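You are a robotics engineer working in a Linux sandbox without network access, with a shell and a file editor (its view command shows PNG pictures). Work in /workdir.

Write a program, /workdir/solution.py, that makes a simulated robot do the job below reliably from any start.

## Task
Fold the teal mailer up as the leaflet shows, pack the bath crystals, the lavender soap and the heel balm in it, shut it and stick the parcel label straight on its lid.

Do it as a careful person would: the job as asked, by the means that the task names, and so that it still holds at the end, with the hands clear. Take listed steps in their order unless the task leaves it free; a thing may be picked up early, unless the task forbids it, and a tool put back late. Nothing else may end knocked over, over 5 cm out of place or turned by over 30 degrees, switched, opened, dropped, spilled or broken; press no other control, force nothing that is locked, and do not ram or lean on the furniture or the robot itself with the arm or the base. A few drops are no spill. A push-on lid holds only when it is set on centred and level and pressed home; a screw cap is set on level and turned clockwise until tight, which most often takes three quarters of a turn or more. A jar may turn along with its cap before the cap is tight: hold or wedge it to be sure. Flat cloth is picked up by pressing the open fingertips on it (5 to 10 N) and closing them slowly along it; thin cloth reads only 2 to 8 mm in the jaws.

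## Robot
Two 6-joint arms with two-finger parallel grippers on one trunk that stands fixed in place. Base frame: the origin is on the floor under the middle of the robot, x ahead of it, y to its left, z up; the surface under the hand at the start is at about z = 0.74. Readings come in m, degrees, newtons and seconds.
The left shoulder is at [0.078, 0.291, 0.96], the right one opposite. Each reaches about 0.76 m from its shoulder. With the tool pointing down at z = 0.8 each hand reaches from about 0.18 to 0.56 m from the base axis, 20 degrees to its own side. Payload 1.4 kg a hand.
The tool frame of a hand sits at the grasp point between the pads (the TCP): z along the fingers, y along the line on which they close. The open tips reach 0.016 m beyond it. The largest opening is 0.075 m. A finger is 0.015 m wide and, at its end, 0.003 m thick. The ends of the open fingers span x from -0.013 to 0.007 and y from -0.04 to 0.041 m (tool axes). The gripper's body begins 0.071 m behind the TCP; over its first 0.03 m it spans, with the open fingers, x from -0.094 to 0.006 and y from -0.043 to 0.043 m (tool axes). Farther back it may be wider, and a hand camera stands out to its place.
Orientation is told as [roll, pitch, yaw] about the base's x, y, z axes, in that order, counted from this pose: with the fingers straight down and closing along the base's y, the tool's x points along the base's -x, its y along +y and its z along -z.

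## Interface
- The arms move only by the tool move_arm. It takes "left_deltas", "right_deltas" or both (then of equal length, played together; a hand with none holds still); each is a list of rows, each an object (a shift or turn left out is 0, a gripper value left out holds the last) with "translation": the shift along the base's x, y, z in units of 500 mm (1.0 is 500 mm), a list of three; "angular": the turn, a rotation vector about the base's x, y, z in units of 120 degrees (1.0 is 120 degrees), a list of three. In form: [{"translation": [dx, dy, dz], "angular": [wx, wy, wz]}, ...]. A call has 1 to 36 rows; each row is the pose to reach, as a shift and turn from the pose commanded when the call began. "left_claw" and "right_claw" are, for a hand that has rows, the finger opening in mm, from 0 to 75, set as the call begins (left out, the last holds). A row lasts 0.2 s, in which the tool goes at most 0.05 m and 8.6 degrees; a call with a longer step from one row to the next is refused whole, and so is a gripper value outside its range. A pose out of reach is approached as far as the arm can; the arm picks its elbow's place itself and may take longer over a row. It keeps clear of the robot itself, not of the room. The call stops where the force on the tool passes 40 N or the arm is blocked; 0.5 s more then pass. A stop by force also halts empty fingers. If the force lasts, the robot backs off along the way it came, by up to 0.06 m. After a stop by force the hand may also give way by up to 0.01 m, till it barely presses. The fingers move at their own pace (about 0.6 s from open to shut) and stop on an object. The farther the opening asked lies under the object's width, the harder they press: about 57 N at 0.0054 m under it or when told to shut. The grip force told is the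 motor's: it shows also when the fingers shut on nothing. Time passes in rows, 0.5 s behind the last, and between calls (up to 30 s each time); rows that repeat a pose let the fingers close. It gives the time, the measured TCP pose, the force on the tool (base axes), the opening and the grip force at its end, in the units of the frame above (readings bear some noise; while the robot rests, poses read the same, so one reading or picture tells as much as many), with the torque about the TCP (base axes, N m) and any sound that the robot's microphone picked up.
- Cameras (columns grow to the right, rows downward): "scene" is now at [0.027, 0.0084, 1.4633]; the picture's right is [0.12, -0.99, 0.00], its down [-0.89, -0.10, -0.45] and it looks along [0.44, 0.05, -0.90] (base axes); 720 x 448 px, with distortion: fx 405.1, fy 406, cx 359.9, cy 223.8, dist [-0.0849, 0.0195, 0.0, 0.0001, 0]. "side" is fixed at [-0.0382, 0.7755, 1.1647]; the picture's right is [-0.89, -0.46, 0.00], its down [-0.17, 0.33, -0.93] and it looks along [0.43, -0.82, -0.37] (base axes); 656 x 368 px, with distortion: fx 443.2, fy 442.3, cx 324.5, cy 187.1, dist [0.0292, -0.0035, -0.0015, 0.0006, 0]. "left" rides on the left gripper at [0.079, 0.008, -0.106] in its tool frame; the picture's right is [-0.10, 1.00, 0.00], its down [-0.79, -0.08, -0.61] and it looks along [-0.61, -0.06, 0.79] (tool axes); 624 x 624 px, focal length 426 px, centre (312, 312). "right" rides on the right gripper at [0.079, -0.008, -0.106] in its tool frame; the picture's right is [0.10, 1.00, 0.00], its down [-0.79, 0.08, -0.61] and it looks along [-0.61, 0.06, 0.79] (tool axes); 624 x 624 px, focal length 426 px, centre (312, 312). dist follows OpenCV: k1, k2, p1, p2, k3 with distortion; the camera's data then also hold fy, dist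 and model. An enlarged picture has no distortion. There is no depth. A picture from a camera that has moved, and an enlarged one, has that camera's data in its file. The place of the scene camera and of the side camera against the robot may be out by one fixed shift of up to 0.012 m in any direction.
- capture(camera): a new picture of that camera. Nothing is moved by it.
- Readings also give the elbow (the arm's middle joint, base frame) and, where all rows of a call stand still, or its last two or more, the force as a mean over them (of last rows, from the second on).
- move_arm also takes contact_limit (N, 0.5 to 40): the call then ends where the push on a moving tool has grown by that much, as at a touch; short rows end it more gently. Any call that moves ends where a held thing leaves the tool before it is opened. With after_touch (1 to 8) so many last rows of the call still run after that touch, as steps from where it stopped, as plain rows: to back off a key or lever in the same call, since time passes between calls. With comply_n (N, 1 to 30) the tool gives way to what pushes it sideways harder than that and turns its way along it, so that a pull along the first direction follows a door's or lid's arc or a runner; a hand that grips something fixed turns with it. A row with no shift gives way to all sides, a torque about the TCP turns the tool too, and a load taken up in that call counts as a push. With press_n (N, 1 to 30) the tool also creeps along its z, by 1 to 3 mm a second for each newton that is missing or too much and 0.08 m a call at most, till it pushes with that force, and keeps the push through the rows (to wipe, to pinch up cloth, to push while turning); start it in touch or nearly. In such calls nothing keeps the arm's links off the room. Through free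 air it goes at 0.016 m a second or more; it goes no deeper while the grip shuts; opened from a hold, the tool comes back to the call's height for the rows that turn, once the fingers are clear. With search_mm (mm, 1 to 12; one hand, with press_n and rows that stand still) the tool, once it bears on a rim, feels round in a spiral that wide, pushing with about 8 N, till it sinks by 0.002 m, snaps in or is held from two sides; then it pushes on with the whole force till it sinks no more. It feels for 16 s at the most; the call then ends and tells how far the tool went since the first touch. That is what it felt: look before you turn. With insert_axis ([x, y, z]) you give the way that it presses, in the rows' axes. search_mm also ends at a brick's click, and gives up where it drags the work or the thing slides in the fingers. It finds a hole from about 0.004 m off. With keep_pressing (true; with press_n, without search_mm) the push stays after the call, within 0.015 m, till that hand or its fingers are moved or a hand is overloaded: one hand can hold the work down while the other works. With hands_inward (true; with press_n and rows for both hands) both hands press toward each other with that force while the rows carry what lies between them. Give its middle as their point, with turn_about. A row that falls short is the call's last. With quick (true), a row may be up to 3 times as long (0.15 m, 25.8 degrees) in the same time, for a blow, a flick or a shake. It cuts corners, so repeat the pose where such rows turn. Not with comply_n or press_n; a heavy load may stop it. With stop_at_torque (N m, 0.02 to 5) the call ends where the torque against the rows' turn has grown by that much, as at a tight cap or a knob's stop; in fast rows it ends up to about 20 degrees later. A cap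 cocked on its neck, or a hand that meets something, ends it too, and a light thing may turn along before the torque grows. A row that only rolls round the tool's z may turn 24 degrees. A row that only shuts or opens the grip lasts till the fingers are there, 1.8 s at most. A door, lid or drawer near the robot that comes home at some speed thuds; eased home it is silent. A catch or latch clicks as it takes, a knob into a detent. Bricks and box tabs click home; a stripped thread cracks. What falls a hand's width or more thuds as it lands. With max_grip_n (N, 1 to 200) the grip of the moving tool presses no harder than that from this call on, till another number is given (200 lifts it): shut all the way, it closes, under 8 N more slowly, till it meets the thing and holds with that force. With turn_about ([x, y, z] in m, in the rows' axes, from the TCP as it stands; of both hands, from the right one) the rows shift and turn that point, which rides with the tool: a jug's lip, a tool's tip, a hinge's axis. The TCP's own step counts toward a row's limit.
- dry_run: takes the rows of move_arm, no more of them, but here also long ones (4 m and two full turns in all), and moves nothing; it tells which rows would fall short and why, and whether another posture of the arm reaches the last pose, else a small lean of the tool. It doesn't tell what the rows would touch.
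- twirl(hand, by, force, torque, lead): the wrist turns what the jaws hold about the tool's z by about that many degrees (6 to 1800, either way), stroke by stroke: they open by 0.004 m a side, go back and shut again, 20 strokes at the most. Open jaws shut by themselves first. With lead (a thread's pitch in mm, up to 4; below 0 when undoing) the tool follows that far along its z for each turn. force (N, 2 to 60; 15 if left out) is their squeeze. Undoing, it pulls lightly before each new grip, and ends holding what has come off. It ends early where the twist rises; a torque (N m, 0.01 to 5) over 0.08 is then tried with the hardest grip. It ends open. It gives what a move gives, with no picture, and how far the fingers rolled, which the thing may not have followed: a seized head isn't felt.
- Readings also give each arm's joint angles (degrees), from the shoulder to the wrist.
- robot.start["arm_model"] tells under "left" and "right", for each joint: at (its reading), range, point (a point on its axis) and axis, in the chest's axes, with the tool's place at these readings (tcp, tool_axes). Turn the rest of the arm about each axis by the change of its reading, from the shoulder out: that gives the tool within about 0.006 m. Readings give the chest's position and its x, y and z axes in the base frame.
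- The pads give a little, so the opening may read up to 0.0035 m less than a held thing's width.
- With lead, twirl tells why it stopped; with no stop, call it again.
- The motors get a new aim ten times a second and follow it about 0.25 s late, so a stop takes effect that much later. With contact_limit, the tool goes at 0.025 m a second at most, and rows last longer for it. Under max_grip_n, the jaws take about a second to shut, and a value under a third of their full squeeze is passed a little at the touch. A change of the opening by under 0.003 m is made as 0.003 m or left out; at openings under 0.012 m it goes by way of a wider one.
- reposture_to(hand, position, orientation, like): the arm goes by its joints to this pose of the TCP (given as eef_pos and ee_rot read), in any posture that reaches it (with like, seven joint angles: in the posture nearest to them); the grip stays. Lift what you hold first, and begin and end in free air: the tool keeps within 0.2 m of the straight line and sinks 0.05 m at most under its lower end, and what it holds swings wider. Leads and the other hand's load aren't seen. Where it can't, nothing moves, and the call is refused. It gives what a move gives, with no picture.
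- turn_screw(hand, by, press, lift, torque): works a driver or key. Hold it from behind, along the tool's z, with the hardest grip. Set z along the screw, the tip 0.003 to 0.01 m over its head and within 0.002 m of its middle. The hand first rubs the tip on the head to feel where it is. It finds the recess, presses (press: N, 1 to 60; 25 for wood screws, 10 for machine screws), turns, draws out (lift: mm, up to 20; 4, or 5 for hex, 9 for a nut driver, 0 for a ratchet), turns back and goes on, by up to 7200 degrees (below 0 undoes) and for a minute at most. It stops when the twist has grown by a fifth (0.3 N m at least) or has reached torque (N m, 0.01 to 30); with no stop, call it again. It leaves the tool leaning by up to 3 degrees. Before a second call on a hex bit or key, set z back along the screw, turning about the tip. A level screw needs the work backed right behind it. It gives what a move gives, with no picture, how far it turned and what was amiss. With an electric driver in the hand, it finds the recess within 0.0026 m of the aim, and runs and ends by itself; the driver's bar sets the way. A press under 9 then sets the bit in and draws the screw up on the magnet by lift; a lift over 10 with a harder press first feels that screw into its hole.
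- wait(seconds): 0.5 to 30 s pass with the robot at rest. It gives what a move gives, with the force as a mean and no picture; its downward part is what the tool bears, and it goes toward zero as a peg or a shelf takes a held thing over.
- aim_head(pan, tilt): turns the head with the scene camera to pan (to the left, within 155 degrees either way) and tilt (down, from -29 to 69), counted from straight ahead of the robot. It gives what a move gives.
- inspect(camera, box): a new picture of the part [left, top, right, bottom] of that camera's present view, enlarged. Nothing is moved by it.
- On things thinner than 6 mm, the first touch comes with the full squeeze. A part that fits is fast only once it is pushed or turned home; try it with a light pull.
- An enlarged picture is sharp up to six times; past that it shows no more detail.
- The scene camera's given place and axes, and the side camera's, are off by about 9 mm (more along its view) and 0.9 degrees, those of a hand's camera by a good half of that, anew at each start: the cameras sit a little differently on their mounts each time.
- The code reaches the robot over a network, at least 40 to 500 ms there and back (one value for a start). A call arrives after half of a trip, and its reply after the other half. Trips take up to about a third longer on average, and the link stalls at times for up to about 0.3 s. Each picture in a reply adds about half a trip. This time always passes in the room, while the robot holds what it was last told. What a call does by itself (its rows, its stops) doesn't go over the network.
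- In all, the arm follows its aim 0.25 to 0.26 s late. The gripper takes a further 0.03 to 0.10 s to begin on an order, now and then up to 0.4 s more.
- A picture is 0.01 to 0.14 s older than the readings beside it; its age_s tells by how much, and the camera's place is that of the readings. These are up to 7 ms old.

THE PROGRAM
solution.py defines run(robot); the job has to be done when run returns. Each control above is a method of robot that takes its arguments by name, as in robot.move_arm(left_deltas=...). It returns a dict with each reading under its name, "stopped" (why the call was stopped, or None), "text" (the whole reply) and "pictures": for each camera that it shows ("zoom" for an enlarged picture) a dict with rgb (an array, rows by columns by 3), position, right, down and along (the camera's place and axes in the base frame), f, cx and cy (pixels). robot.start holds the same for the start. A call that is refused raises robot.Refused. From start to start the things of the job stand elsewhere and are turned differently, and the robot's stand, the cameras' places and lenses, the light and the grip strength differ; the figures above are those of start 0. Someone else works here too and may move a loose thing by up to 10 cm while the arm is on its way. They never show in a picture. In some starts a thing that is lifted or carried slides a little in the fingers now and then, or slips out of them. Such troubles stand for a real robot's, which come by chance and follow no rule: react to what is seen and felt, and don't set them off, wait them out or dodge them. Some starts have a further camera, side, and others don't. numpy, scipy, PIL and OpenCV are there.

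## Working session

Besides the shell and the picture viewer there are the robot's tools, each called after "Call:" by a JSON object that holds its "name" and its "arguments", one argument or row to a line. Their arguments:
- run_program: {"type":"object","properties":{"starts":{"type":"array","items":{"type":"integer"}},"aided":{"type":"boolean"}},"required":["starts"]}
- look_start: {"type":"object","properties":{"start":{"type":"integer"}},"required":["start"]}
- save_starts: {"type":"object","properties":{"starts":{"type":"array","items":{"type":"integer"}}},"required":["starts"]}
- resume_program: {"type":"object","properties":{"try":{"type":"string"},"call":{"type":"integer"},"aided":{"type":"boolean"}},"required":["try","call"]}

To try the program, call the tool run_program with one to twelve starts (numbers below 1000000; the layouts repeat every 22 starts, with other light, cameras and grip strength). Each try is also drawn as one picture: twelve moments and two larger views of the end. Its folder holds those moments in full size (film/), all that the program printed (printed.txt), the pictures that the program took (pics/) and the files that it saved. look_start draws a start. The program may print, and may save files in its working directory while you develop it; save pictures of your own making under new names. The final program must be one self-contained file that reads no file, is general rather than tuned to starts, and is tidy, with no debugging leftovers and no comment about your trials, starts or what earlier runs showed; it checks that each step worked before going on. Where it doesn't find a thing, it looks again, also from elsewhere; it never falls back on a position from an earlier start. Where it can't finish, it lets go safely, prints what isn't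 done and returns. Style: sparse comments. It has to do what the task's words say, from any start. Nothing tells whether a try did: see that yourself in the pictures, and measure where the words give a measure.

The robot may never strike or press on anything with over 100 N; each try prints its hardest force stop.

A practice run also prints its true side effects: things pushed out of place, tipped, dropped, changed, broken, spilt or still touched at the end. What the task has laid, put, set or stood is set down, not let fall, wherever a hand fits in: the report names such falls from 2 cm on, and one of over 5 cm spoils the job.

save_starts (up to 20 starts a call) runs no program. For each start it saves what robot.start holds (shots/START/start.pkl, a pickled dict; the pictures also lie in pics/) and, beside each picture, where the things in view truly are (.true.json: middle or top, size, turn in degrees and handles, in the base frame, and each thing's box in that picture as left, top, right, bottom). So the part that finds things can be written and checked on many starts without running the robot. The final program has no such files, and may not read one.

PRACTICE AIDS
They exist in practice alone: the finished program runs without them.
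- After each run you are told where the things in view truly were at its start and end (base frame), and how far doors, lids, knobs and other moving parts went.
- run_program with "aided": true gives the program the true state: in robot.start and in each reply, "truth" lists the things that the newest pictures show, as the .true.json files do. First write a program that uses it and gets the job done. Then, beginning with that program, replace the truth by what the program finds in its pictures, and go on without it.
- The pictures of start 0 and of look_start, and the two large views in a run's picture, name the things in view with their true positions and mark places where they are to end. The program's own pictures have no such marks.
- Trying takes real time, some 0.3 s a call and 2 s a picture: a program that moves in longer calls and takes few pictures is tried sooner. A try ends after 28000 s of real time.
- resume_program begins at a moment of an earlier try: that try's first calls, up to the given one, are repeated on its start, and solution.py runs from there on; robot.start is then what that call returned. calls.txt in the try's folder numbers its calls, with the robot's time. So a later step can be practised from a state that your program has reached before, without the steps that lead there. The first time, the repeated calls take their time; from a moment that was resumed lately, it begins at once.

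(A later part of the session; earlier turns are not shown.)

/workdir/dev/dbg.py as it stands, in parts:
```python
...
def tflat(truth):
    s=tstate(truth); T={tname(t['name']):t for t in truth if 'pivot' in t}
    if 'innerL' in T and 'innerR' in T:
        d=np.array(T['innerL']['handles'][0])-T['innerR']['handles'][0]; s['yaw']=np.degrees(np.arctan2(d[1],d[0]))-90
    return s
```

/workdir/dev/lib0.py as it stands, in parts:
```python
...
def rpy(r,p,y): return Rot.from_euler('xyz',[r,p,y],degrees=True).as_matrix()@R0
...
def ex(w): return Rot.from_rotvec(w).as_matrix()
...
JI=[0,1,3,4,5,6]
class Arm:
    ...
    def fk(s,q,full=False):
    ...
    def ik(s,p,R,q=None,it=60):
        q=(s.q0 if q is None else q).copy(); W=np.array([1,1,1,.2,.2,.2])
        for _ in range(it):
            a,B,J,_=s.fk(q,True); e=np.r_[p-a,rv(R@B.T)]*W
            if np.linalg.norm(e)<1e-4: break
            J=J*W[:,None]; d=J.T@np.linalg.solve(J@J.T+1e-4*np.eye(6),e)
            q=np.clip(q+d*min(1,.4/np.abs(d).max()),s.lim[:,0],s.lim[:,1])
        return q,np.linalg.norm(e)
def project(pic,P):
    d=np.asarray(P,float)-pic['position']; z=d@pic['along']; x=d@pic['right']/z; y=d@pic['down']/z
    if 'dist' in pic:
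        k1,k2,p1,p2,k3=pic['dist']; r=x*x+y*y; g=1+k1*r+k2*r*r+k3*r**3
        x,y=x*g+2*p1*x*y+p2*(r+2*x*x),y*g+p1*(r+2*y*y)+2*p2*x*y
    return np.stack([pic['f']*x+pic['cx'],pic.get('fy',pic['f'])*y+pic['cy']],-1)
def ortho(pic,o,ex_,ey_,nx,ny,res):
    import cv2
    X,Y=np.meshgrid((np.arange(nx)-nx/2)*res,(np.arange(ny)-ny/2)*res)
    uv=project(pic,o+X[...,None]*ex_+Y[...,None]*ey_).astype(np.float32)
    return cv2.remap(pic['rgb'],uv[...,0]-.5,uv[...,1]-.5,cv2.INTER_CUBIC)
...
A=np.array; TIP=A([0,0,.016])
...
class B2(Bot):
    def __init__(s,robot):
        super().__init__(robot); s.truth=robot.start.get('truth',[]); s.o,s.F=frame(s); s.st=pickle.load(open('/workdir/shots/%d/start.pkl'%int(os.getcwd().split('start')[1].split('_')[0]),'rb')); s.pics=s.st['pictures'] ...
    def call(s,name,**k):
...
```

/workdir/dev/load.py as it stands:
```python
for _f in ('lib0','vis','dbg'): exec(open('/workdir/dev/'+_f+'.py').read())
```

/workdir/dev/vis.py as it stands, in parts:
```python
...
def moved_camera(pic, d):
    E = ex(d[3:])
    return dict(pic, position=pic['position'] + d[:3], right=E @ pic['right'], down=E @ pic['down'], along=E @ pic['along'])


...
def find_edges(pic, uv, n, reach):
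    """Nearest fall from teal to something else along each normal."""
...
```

View /workdir/pics/m.png

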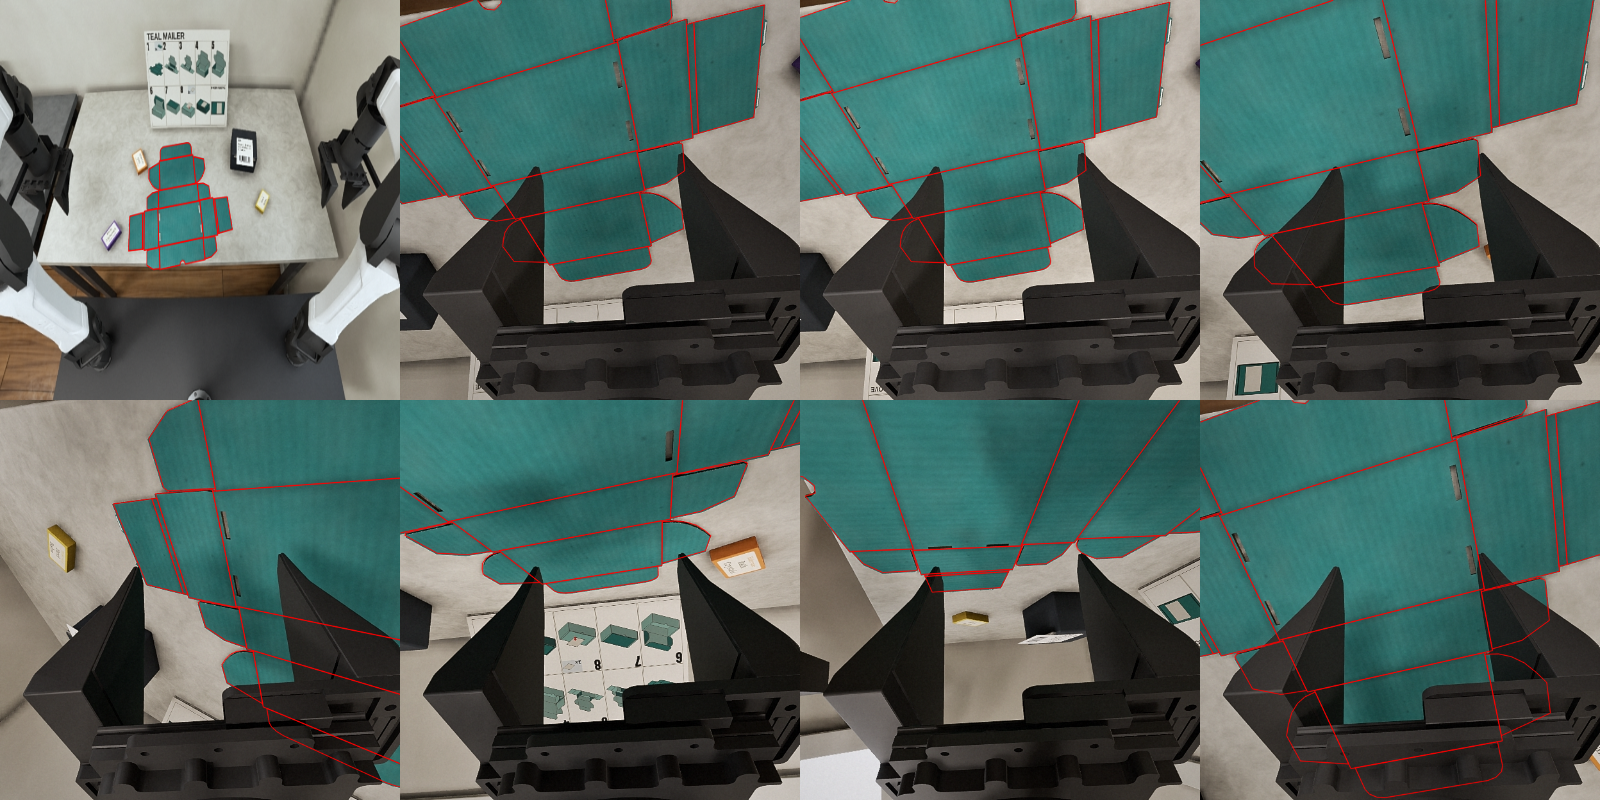

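```bash
cd /workdir/dev; cat > t.py <<'E'
exec(open('load.py').read())
def apexes(pic,p,R,w):
    out=[]
    g=cv2.GaussianBlur(pic['rgb'][...,1].astype(np.float32),(0,0),.7)
    for s in (-1,1):
        u=project(pic,p+R@[.006,s*(w/2+.001),.0155]); x0,y0=int(u[0])-40,int(u[1])-40
        win=g[y0:y0+100,x0:x0+80]
        dark=np.percentile(win[70:],10); light=np.percentile(win[:20],25)
        lab,_=ndimage.label(win<(dark+light)/2+2)
        k=np.bincount(lab[-1][lab[-1]>0]).argmax(); ys,xs=np.nonzero(lab==k)
        top=ys<=ys.min()+2
        out.append([x0+xs[top].mean()+.5,y0+ys.min()])
    return A(out)
for s in (0,19):
  D=pickle.load(open(f'../runs/015_start{s}/cal.pkl','rb'))
  st0=pickle.load(open(f'../shots/{s}/start.pkl','rb'))
  S=tflat(D[0][3])
  for h in ('left','right'):
    arm=Arm(st0,h); V=[d for d in D if d[0]==h][:12 if h=='left' else 7]
    for _,pic,last,cmd in V: find_edges(pic,np.zeros((1,2)),np.ones((1,2)),3)
    T=[]
    for _,pic,last,cmd in V:
        p=A(last[h+'_eef_pos']); R=rpy(*last[h+'_ee_rot']); a=apexes(pic,p,R,.075)
        rays=np.c_[(a-312)/pic['f'],[1,1]]@A([pic['right'],pic['down'],pic['along']])@R; c=R.T@(pic['position']-p)
        k=.077/(rays[1,1]-rays[0,1]); T.append(c+k*rays.mean(0))
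    print(s,h,'apex',np.round(np.median(T,0)*1e3,1),np.round(np.std(T,0)*1e3,1))
    ap=np.median(T,0)
    def cam(pic,last,x):
        p=A(last[h+'_eef_pos']); R=rpy(*last[h+'_ee_rot']); q=np.radians(A(last[h+'_joint angles'])[JI])
        p0,Ra=arm.fk(q); p1,Rb=arm.fk(q+x[:6]); E=Rb@Ra.T; Rt=E@R; pt=p+p1-p0
        M=Rt@ex(x[6:9])@R.T
        return dict(pic,position=pt+Rt@A([.006,0,.0155])+M@(pic['position']-p-R@ap)+Rt@x[9:12],right=M@pic['right'],down=M@pic['down'],along=M@pic['along']),pt,Rt
    x,sd,n,tot=fit(lambda x:[(S,cam(v[1],v[2],x)[0]) for v in V],np.zeros(12),[.03]*6+[.01]*3+[.0005]*3,reaches=(50,30,16,8,4,3))
    print(' dq',np.degrees(x[:6]).round(2),'mount',np.degrees(x[6:9]).round(2),x[9:]*1e3,n,tot)
    for _,pic,last,cmd in V:
        q,pt,Rt=cam(pic,last,x)
        y,sd,n,tot=fit(lambda y:[(S,moved_camera(q,y))],np.zeros(6),[.005]*3+[.01]*3,reaches=(10,6,4,3))
        tip=pt+Rt@TIP; d=y[:3]+q['position']+ex(y[3:])@(tip-q['position'])-tip
        qq=np.radians(A(last[h+'_joint angles'])[JI]); qc,_=arm.ik(*cmd,qq)
        print('   res',np.round(d*1e3,1),np.degrees(y[3:]).round(1),'true-read',np.round((pt-last[h+'_eef_pos'])*1e3,1),'servo',np.degrees(qq-qc).round(1),'dq',np.degrees(qq-prev).round() if 'prev' in globals() else ''); prev=qq
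E
python3 t.py
```

```text
0 left apex [ 4.8 -1.8 14.8] [7.1 4.  9.5]
 dq [-0.66  0.73 -0.47  0.79 -0.9  -1.41] mount [ 0.35  0.46 -0.69] [ 1.0117  0.7413 -0.4464] 1267 2776
   res [ 0.5 -0.8  2.6] [0.1 0.3 0. ] true-read [-0.7  2.7 -1.3] servo [-0.1 -1.1  0.8  0.5 -0.3 -0.5] dq 
   res [ 0.4 -1.3  1.9] [ 0.2  0.4 -0.1] true-read [-0.7  2.8 -1.4] servo [ 0.4  0.8 -0.7  0.5  0.2  0.4] dq [ 1.  2. -2.  0.  0.  1.]
   res [ 0.8 -1.6  2.3] [-0.   0.1 -0.3] true-read [-1.3  3.1 -2. ] servo [ 0.2 -0.8 -0.2  0.2  0.2  0.2] dq [ -6.   9.   3. -14.   0.  -6.]
   res [ 1.7 -0.3  2. ] [0.1 0.3 0.1] true-read [-0.7  2.7 -1.4] servo [-0.3  0.7  1.1 -0.6  0.2 -0.6] dq [ 6. -9. -1. 12.  0.  5.]
   res [1.3 0.7 2.9] [ 0.3 -0.1  0.3] true-read [-0.2  2.6 -2.7] servo [ 0.1 -0.8 -0.4  0.4  0.2  0.8] dq [  7.   5.   8. -15.   0. -72.]
   res [ 0.5 -2.   2.2] [-0.  -0.4 -0.2] true-read [-0.7  2.2 -3.7] servo [ 0.3 -0.3  0.3 -0.2  0.2  0.6] dq [ -7.   3.  -3.   1.   0. -58.]
   res [ 0.3 -2.3  2.3] [ 0.1  0.4 -0.1] true-read [-1.6  2.3 -1.3] servo [ 0.2  0.8 -0.5  0.4  0.1 -0.5] dq [ -4. -10.  10.   0.  -0. 175.]
   res [0.3 2.5 0.3] [0.2 0.2 0. ] true-read [ 0.4  3.4 -2.1] servo [-0.1 -0.9  0.5  0.8  0.6  0.2] dq [  7.   7.   2. -27. -30. -37.]
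   res [-0.3  0.5 -0.3] [ 0.   0.5 -0.1] true-read [-0.6  3.5 -3.7] servo [-0.3  0.8 -0.9  1.1 -0.6  0.4] dq [  4. -14.  17. -16.  47.  -5.]
   res [-0.6  0.5  0.8] [ 0.2  0.  -0.1] true-read [ 0.3  2.5 -2.5] servo [ 0.3 -0.7  0.7 -0.5  0.7  0.8] dq [-11.   2.  -4.   7. -42. -71.]
   res [ 3.  -2.4  2.8] [ 0.1 -0.1 -0.2] true-read [-0.9  3.4 -1.3] servo [ 0.3 -0.9  0.7 -0.5  0.  -0.4] dq [  2.  41. -65.  67.  18.  63.]
   res [ 0.9 -0.3  2.1] [0.1 0.4 0.1] true-read [-0.7  2.8 -1.4] servo [-0.4  1.1 -0.8  0.5 -0.5 -0.6] dq [  2. -33.  32. -17.   7.   3.]
0 right apex [ 3.3  3.7 10.5] [5.8 3.2 6.9]
 dq [ 0.36 -0.35  0.6  -0.51  0.47  1.03] mount [-0.11 -0.33  0.69] [ 0.0686 -0.5094  0.0023] 837 1671
   res [ 0.5 -0.8  2. ] [0.4 0.4 0. ] true-read [-1.   1.3 -0.6] servo [-0.4 -0.4  0.6 -0.2 -0.3 -0.5] dq [ 8.  5. -8.  2.  0.  8.]
   res [-0.6  0.1  1.9] [0.3 0.5 0.2] true-read [-1.   1.3 -0.6] servo [-1.8 -1.1  4.4 -4.2 -0.2 -3.3] dq [-1. -1.  4. -4.  0. -3.]
   res [-0.3  0.3  0.7] [0.2 0.1 0.2] true-read [-1.1  1.5 -0.3] servo [-1.6 -2.   3.8 -4.2 -0.2 -3.2] dq [ -6.   8.   4. -13.   0.  -6.]
   res [ 0.6 -1.2  1.8] [0.3 0.4 0. ] true-read [-1.   1.2 -0.6] servo [-2.2 -0.9  5.2 -4.9 -0.2 -3.9] dq [ 6. -8. -3. 12.  0.  6.]
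   res [ 1.1 -1.8  1.2] [-0.1  0.1 -0.1] true-read [-1.7  0.7  0. ] servo [-2.8 -0.6  2.2 -2.3 -1.4 -3.9] dq [  6.   7.   5. -12.  -1. -74.]
   res [-0.1  1.3  0.6] [ 0.1 -0.1  0.2] true-read [-1.5  0.5  0.4] servo [-2.1  0.6  0.7 -0.2 -1.1 -3.5] dq [ -6.   2.  -4.   3.   0. -57.]
   res [ 0.3 -0.4  0.7] [ 0.1 -0.3 -0. ] true-read [-1.4  0.3  0.3] servo [ -3.2  37.  -42.6   7.2  -0.    0.7] dq [  0.  -2.   4.  -1.   0. -14.]
19 left apex [ 7.3  5.9 20.3] [0.4 0.6 0.4]
 dq [ 0.48 -1.27  1.79 -2.12  1.12 -1.22] mount [-0.4  -0.25  0.21] [ 0.2705 -0.0662 -0.4699] 1487 2858
   res [-0.6 -0.2  2.2] [ 0.   0.1 -0. ] true-read [ 0.9  1.1 -1.4] servo [-0.2 -0.9  0.9  0.3  0.  -0.3] dq [ -6. -14.  -1.  13.   1. 140.]
   res [-1.1 -1.1  1.5] [ 0.1  0.1 -0.2] true-read [ 1.   1.  -1.3] servo [-0.   0.5 -0.5  0.4  0.1  0.6] dq [ 0.  1. -1.  0.  0.  1.]
   res [-0.8 -1.4  1.1] [ 0.1  0.1 -0.2] true-read [ 0.9  0.9 -0.2] servo [ 0.2 -0.9 -0.1  0.1  0.1  0.3] dq [ -6.   9.   3. -14.   0.  -6.]
   res [0.1 0.1 1.5] [0.1 0.  0. ] true-read [ 0.9  1.1 -1.4] servo [-0.3  0.5  1.  -0.6  0.1 -0.5] dq [ 6. -9. -1. 12.  0.  5.]
   res [ 0.7 -0.8  1.9] [ 0.5 -0.   0.3] true-read [ 1.8 -0.   0.8] servo [-0.  -0.5 -0.2 -0.1  0.1  0.7] dq [  7.   5.   8. -15.   0. -72.]
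   res [-0.6 -4.5  0.4] [ 0.4 -0.1  0.1] true-read [ 1.7 -1.1  2.3] servo [ 0.3 -0.6  0.5 -0.1  0.1  0.5] dq [ -7.   2.  -3.   2.   0. -58.]
   res [-0.9 -2.9  1.9] [ 0.1  0.1 -0. ] true-read [-0.5  1.1 -1.1] servo [ 0.1  1.1 -0.9  0.5  0.  -0.6] dq [ -4.  -9.  10.   0.  -0. 175.]
   res [ 1.3  1.5 -1.3] [ 0.4 -0.1  0.1] true-read [-1.   0.6 -0.7] servo [-0.2 -0.8  0.5  0.4  0.4  0.4] dq [  7.   7.   2. -27. -30. -37.]
   res [-0.8 -0.6  1.2] [ 0.3  0.2 -0. ] true-read [-0.7  1.5  2.6] servo [-0.2  0.6 -0.5  0.8 -0.6  0.5] dq [  4. -14.  17. -16.  47.  -5.]
   res [-0.2 -1.4  1.3] [ 0.6 -0.1  0.1] true-read [0.4 0.6 1.1] servo [ 0.4 -0.7  0.9 -0.8  0.5  0.8] dq [-11.   2.  -4.   7. -42. -71.]
   res [ 0.1 -1.7 -1.7] [ 0.1  0.1 -0.2] true-read [ 1.8  0.3 -1.1] servo [ 0.3 -0.8  0.8 -0.5 -0.1 -0.4] dq [  2.  41. -65.  67.  19.  63.]
   res [-0.3 -0.4  1.4] [0.  0.2 0. ] true-read [ 1.   1.  -1.3] servo [-0.3  0.6 -0.4  0.1 -0.4 -0.5] dq [  2. -34.  33. -17.   7.   3.]
19 right apex [ 1.8 -3.  16. ] [0.2 0.4 0.3]
 dq [-2.74  3.16 -4.82  5.9  -3.08 -3.43] mount [ 0.25  0.4  -0.41] [ 0.1107  0.023  -0.1485] 674 1716
   res [0.9 0.  0.3] [0.  0.2 0. ] true-read [  1.6 -11.4   4.7] servo [-0.1 -0.9  1.  -0.4 -0.6 -0.2] dq [ 8.  5. -8.  2. -0.  8.]
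   res [-0.8  0.9 -0.1] [-0.1  0.4  0.2] true-read [  1.5 -11.3   4.3] servo [-1.8 -1.1  4.4 -4.4  0.1 -3.7] dq [-2. -0.  3. -4.  1. -3.]
   res [-0.5  4.   1.6] [0.1 0.1 0.2] true-read [  0.9 -12.3   1.8] servo [-1.6 -1.4  3.5 -3.8  0.1 -3.5] dq [ -6.   9.   3. -13.   0.  -6.]
   res [ 0.9 -0.5 -0.2] [-0.   0.3  0. ] true-read [  1.5 -11.2   4.4] servo [-2.2 -0.5  4.6 -4.6  0.  -4.3] dq [ 6. -8. -3. 12. -0.  6.]
   res [ 0.9 -3.8  0.9] [-0.1  0.4 -0. ] true-read [  3.7 -10.6  -0.9] servo [-2.7 -1.3  3.1 -2.7 -1.3 -3.7] dq [  6.   6.   6. -13.  -1. -73.]
   res [0.5 2.8 1.2] [0.1 0.2 0.1] true-read [  1.7 -11.   -4.4] servo [-2.2  0.6  0.8 -0.5 -1.1 -4. ] dq [ -7.   3.  -4.   3.   0. -57.]
   res [0.7 0.1 0.3] [-0.1  0.3 -0.2] true-read [  1.8 -10.   -4.3] servo [ -3.2  36.9 -42.2   7.    0.1   1.1] dq [  0.  -2.   5.  -1.   1. -14.]
```

```bash
cd /workdir/dev
cat > t.py <<'E'
exec(open('load.py').read())
import json,glob
I=[]
for s in range(20):
    st=pickle.load(open(f'../shots/{s}/start.pkl','rb'))
    im=ortho(st['pictures']['scene'],A([.5,0,.74]),A([0,-1,0.]),A([-1.,0,0]),375,200,.004)
    for x in (.2,.3,.4,.6,.8): cv2.line(im,(0,int(100-(x-.5)/.004)),(375,int(100-(x-.5)/.004)),(255,0,0) if x==.3 else (255,255,0),1)
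    cv2.putText(im,str(s),(3,14),0,.5,(255,0,0)); I.append(im)
cv2.imwrite('../pics/m.png',np.vstack([np.hstack(I[i:i+4]) for i in range(0,20,4)])[...,::-1])
E
python3 t.py
```

```text
(no output)
```

View /workdir/pics/m.png

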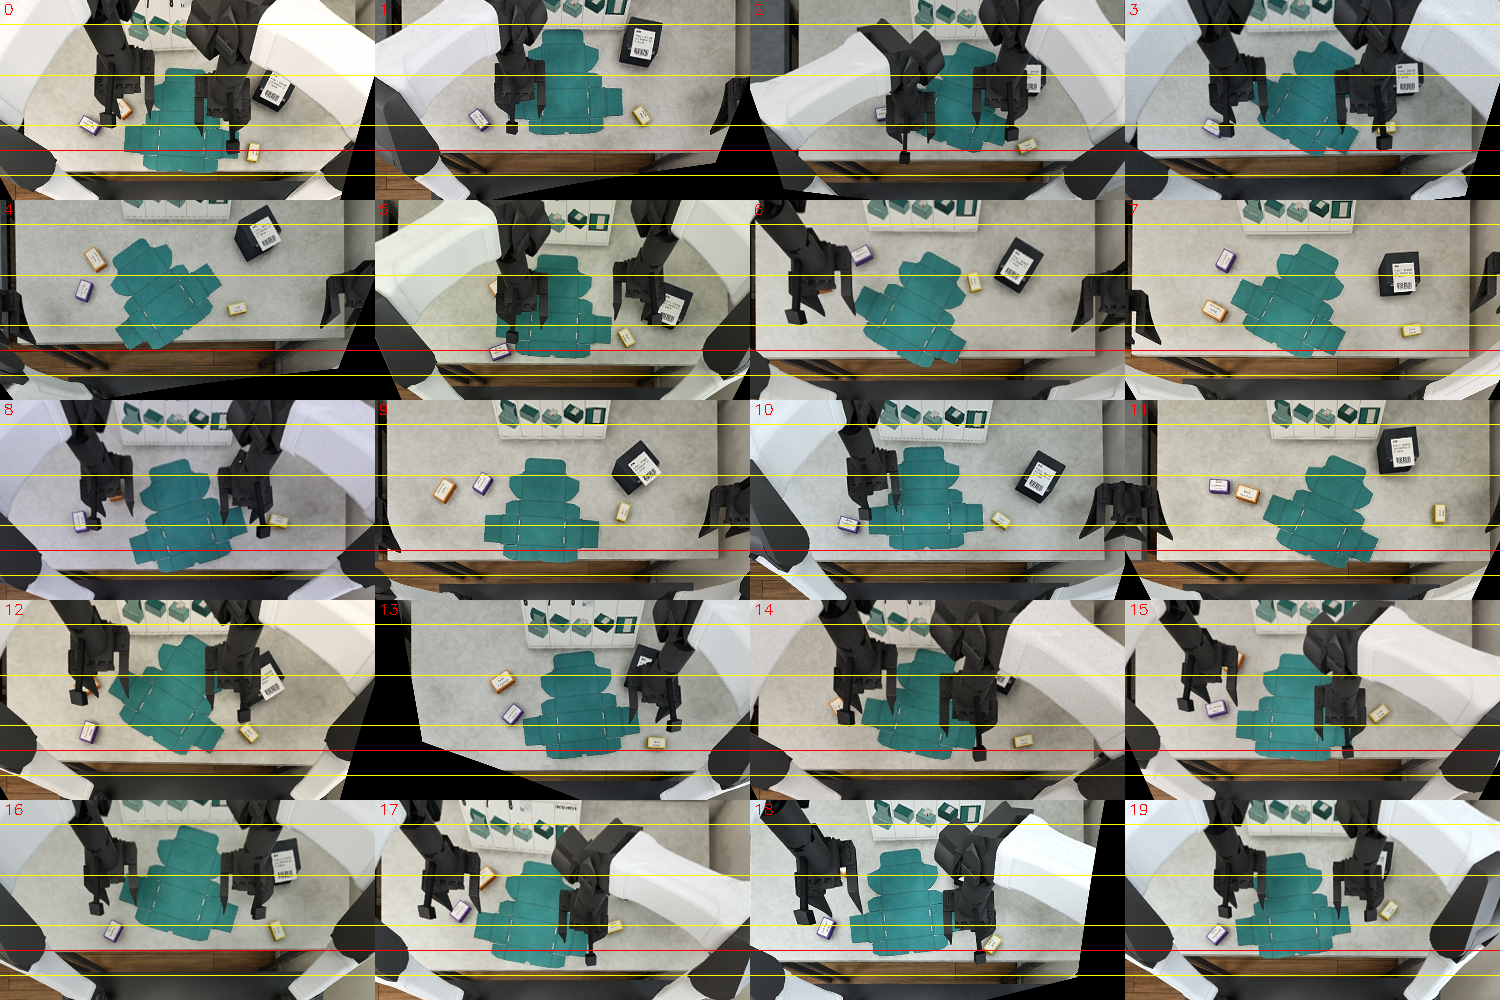

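```bash
cd /workdir; ls; ls dev runs; wc -l dev/*.py
```

```text
dev
geo.py
pics
runs
shots
solution.py
start0
summ.py
dev:
calres0.pkl
calres19.pkl
dbg.py
lib0.py
load.py
mont.py
t.py
vis.py

runs:
002_start11
003_start11
004_start11
005_start11
006_start11
007_start0
008_start0
009_start0
010_start0
011_start0
012_start0
013_start0
014_start0
015_start0
015_start19
   25 dev/dbg.py
  106 dev/lib0.py
    1 dev/load.py
   14 dev/mont.py
    9 dev/t.py
  197 dev/vis.py
  352 total
```

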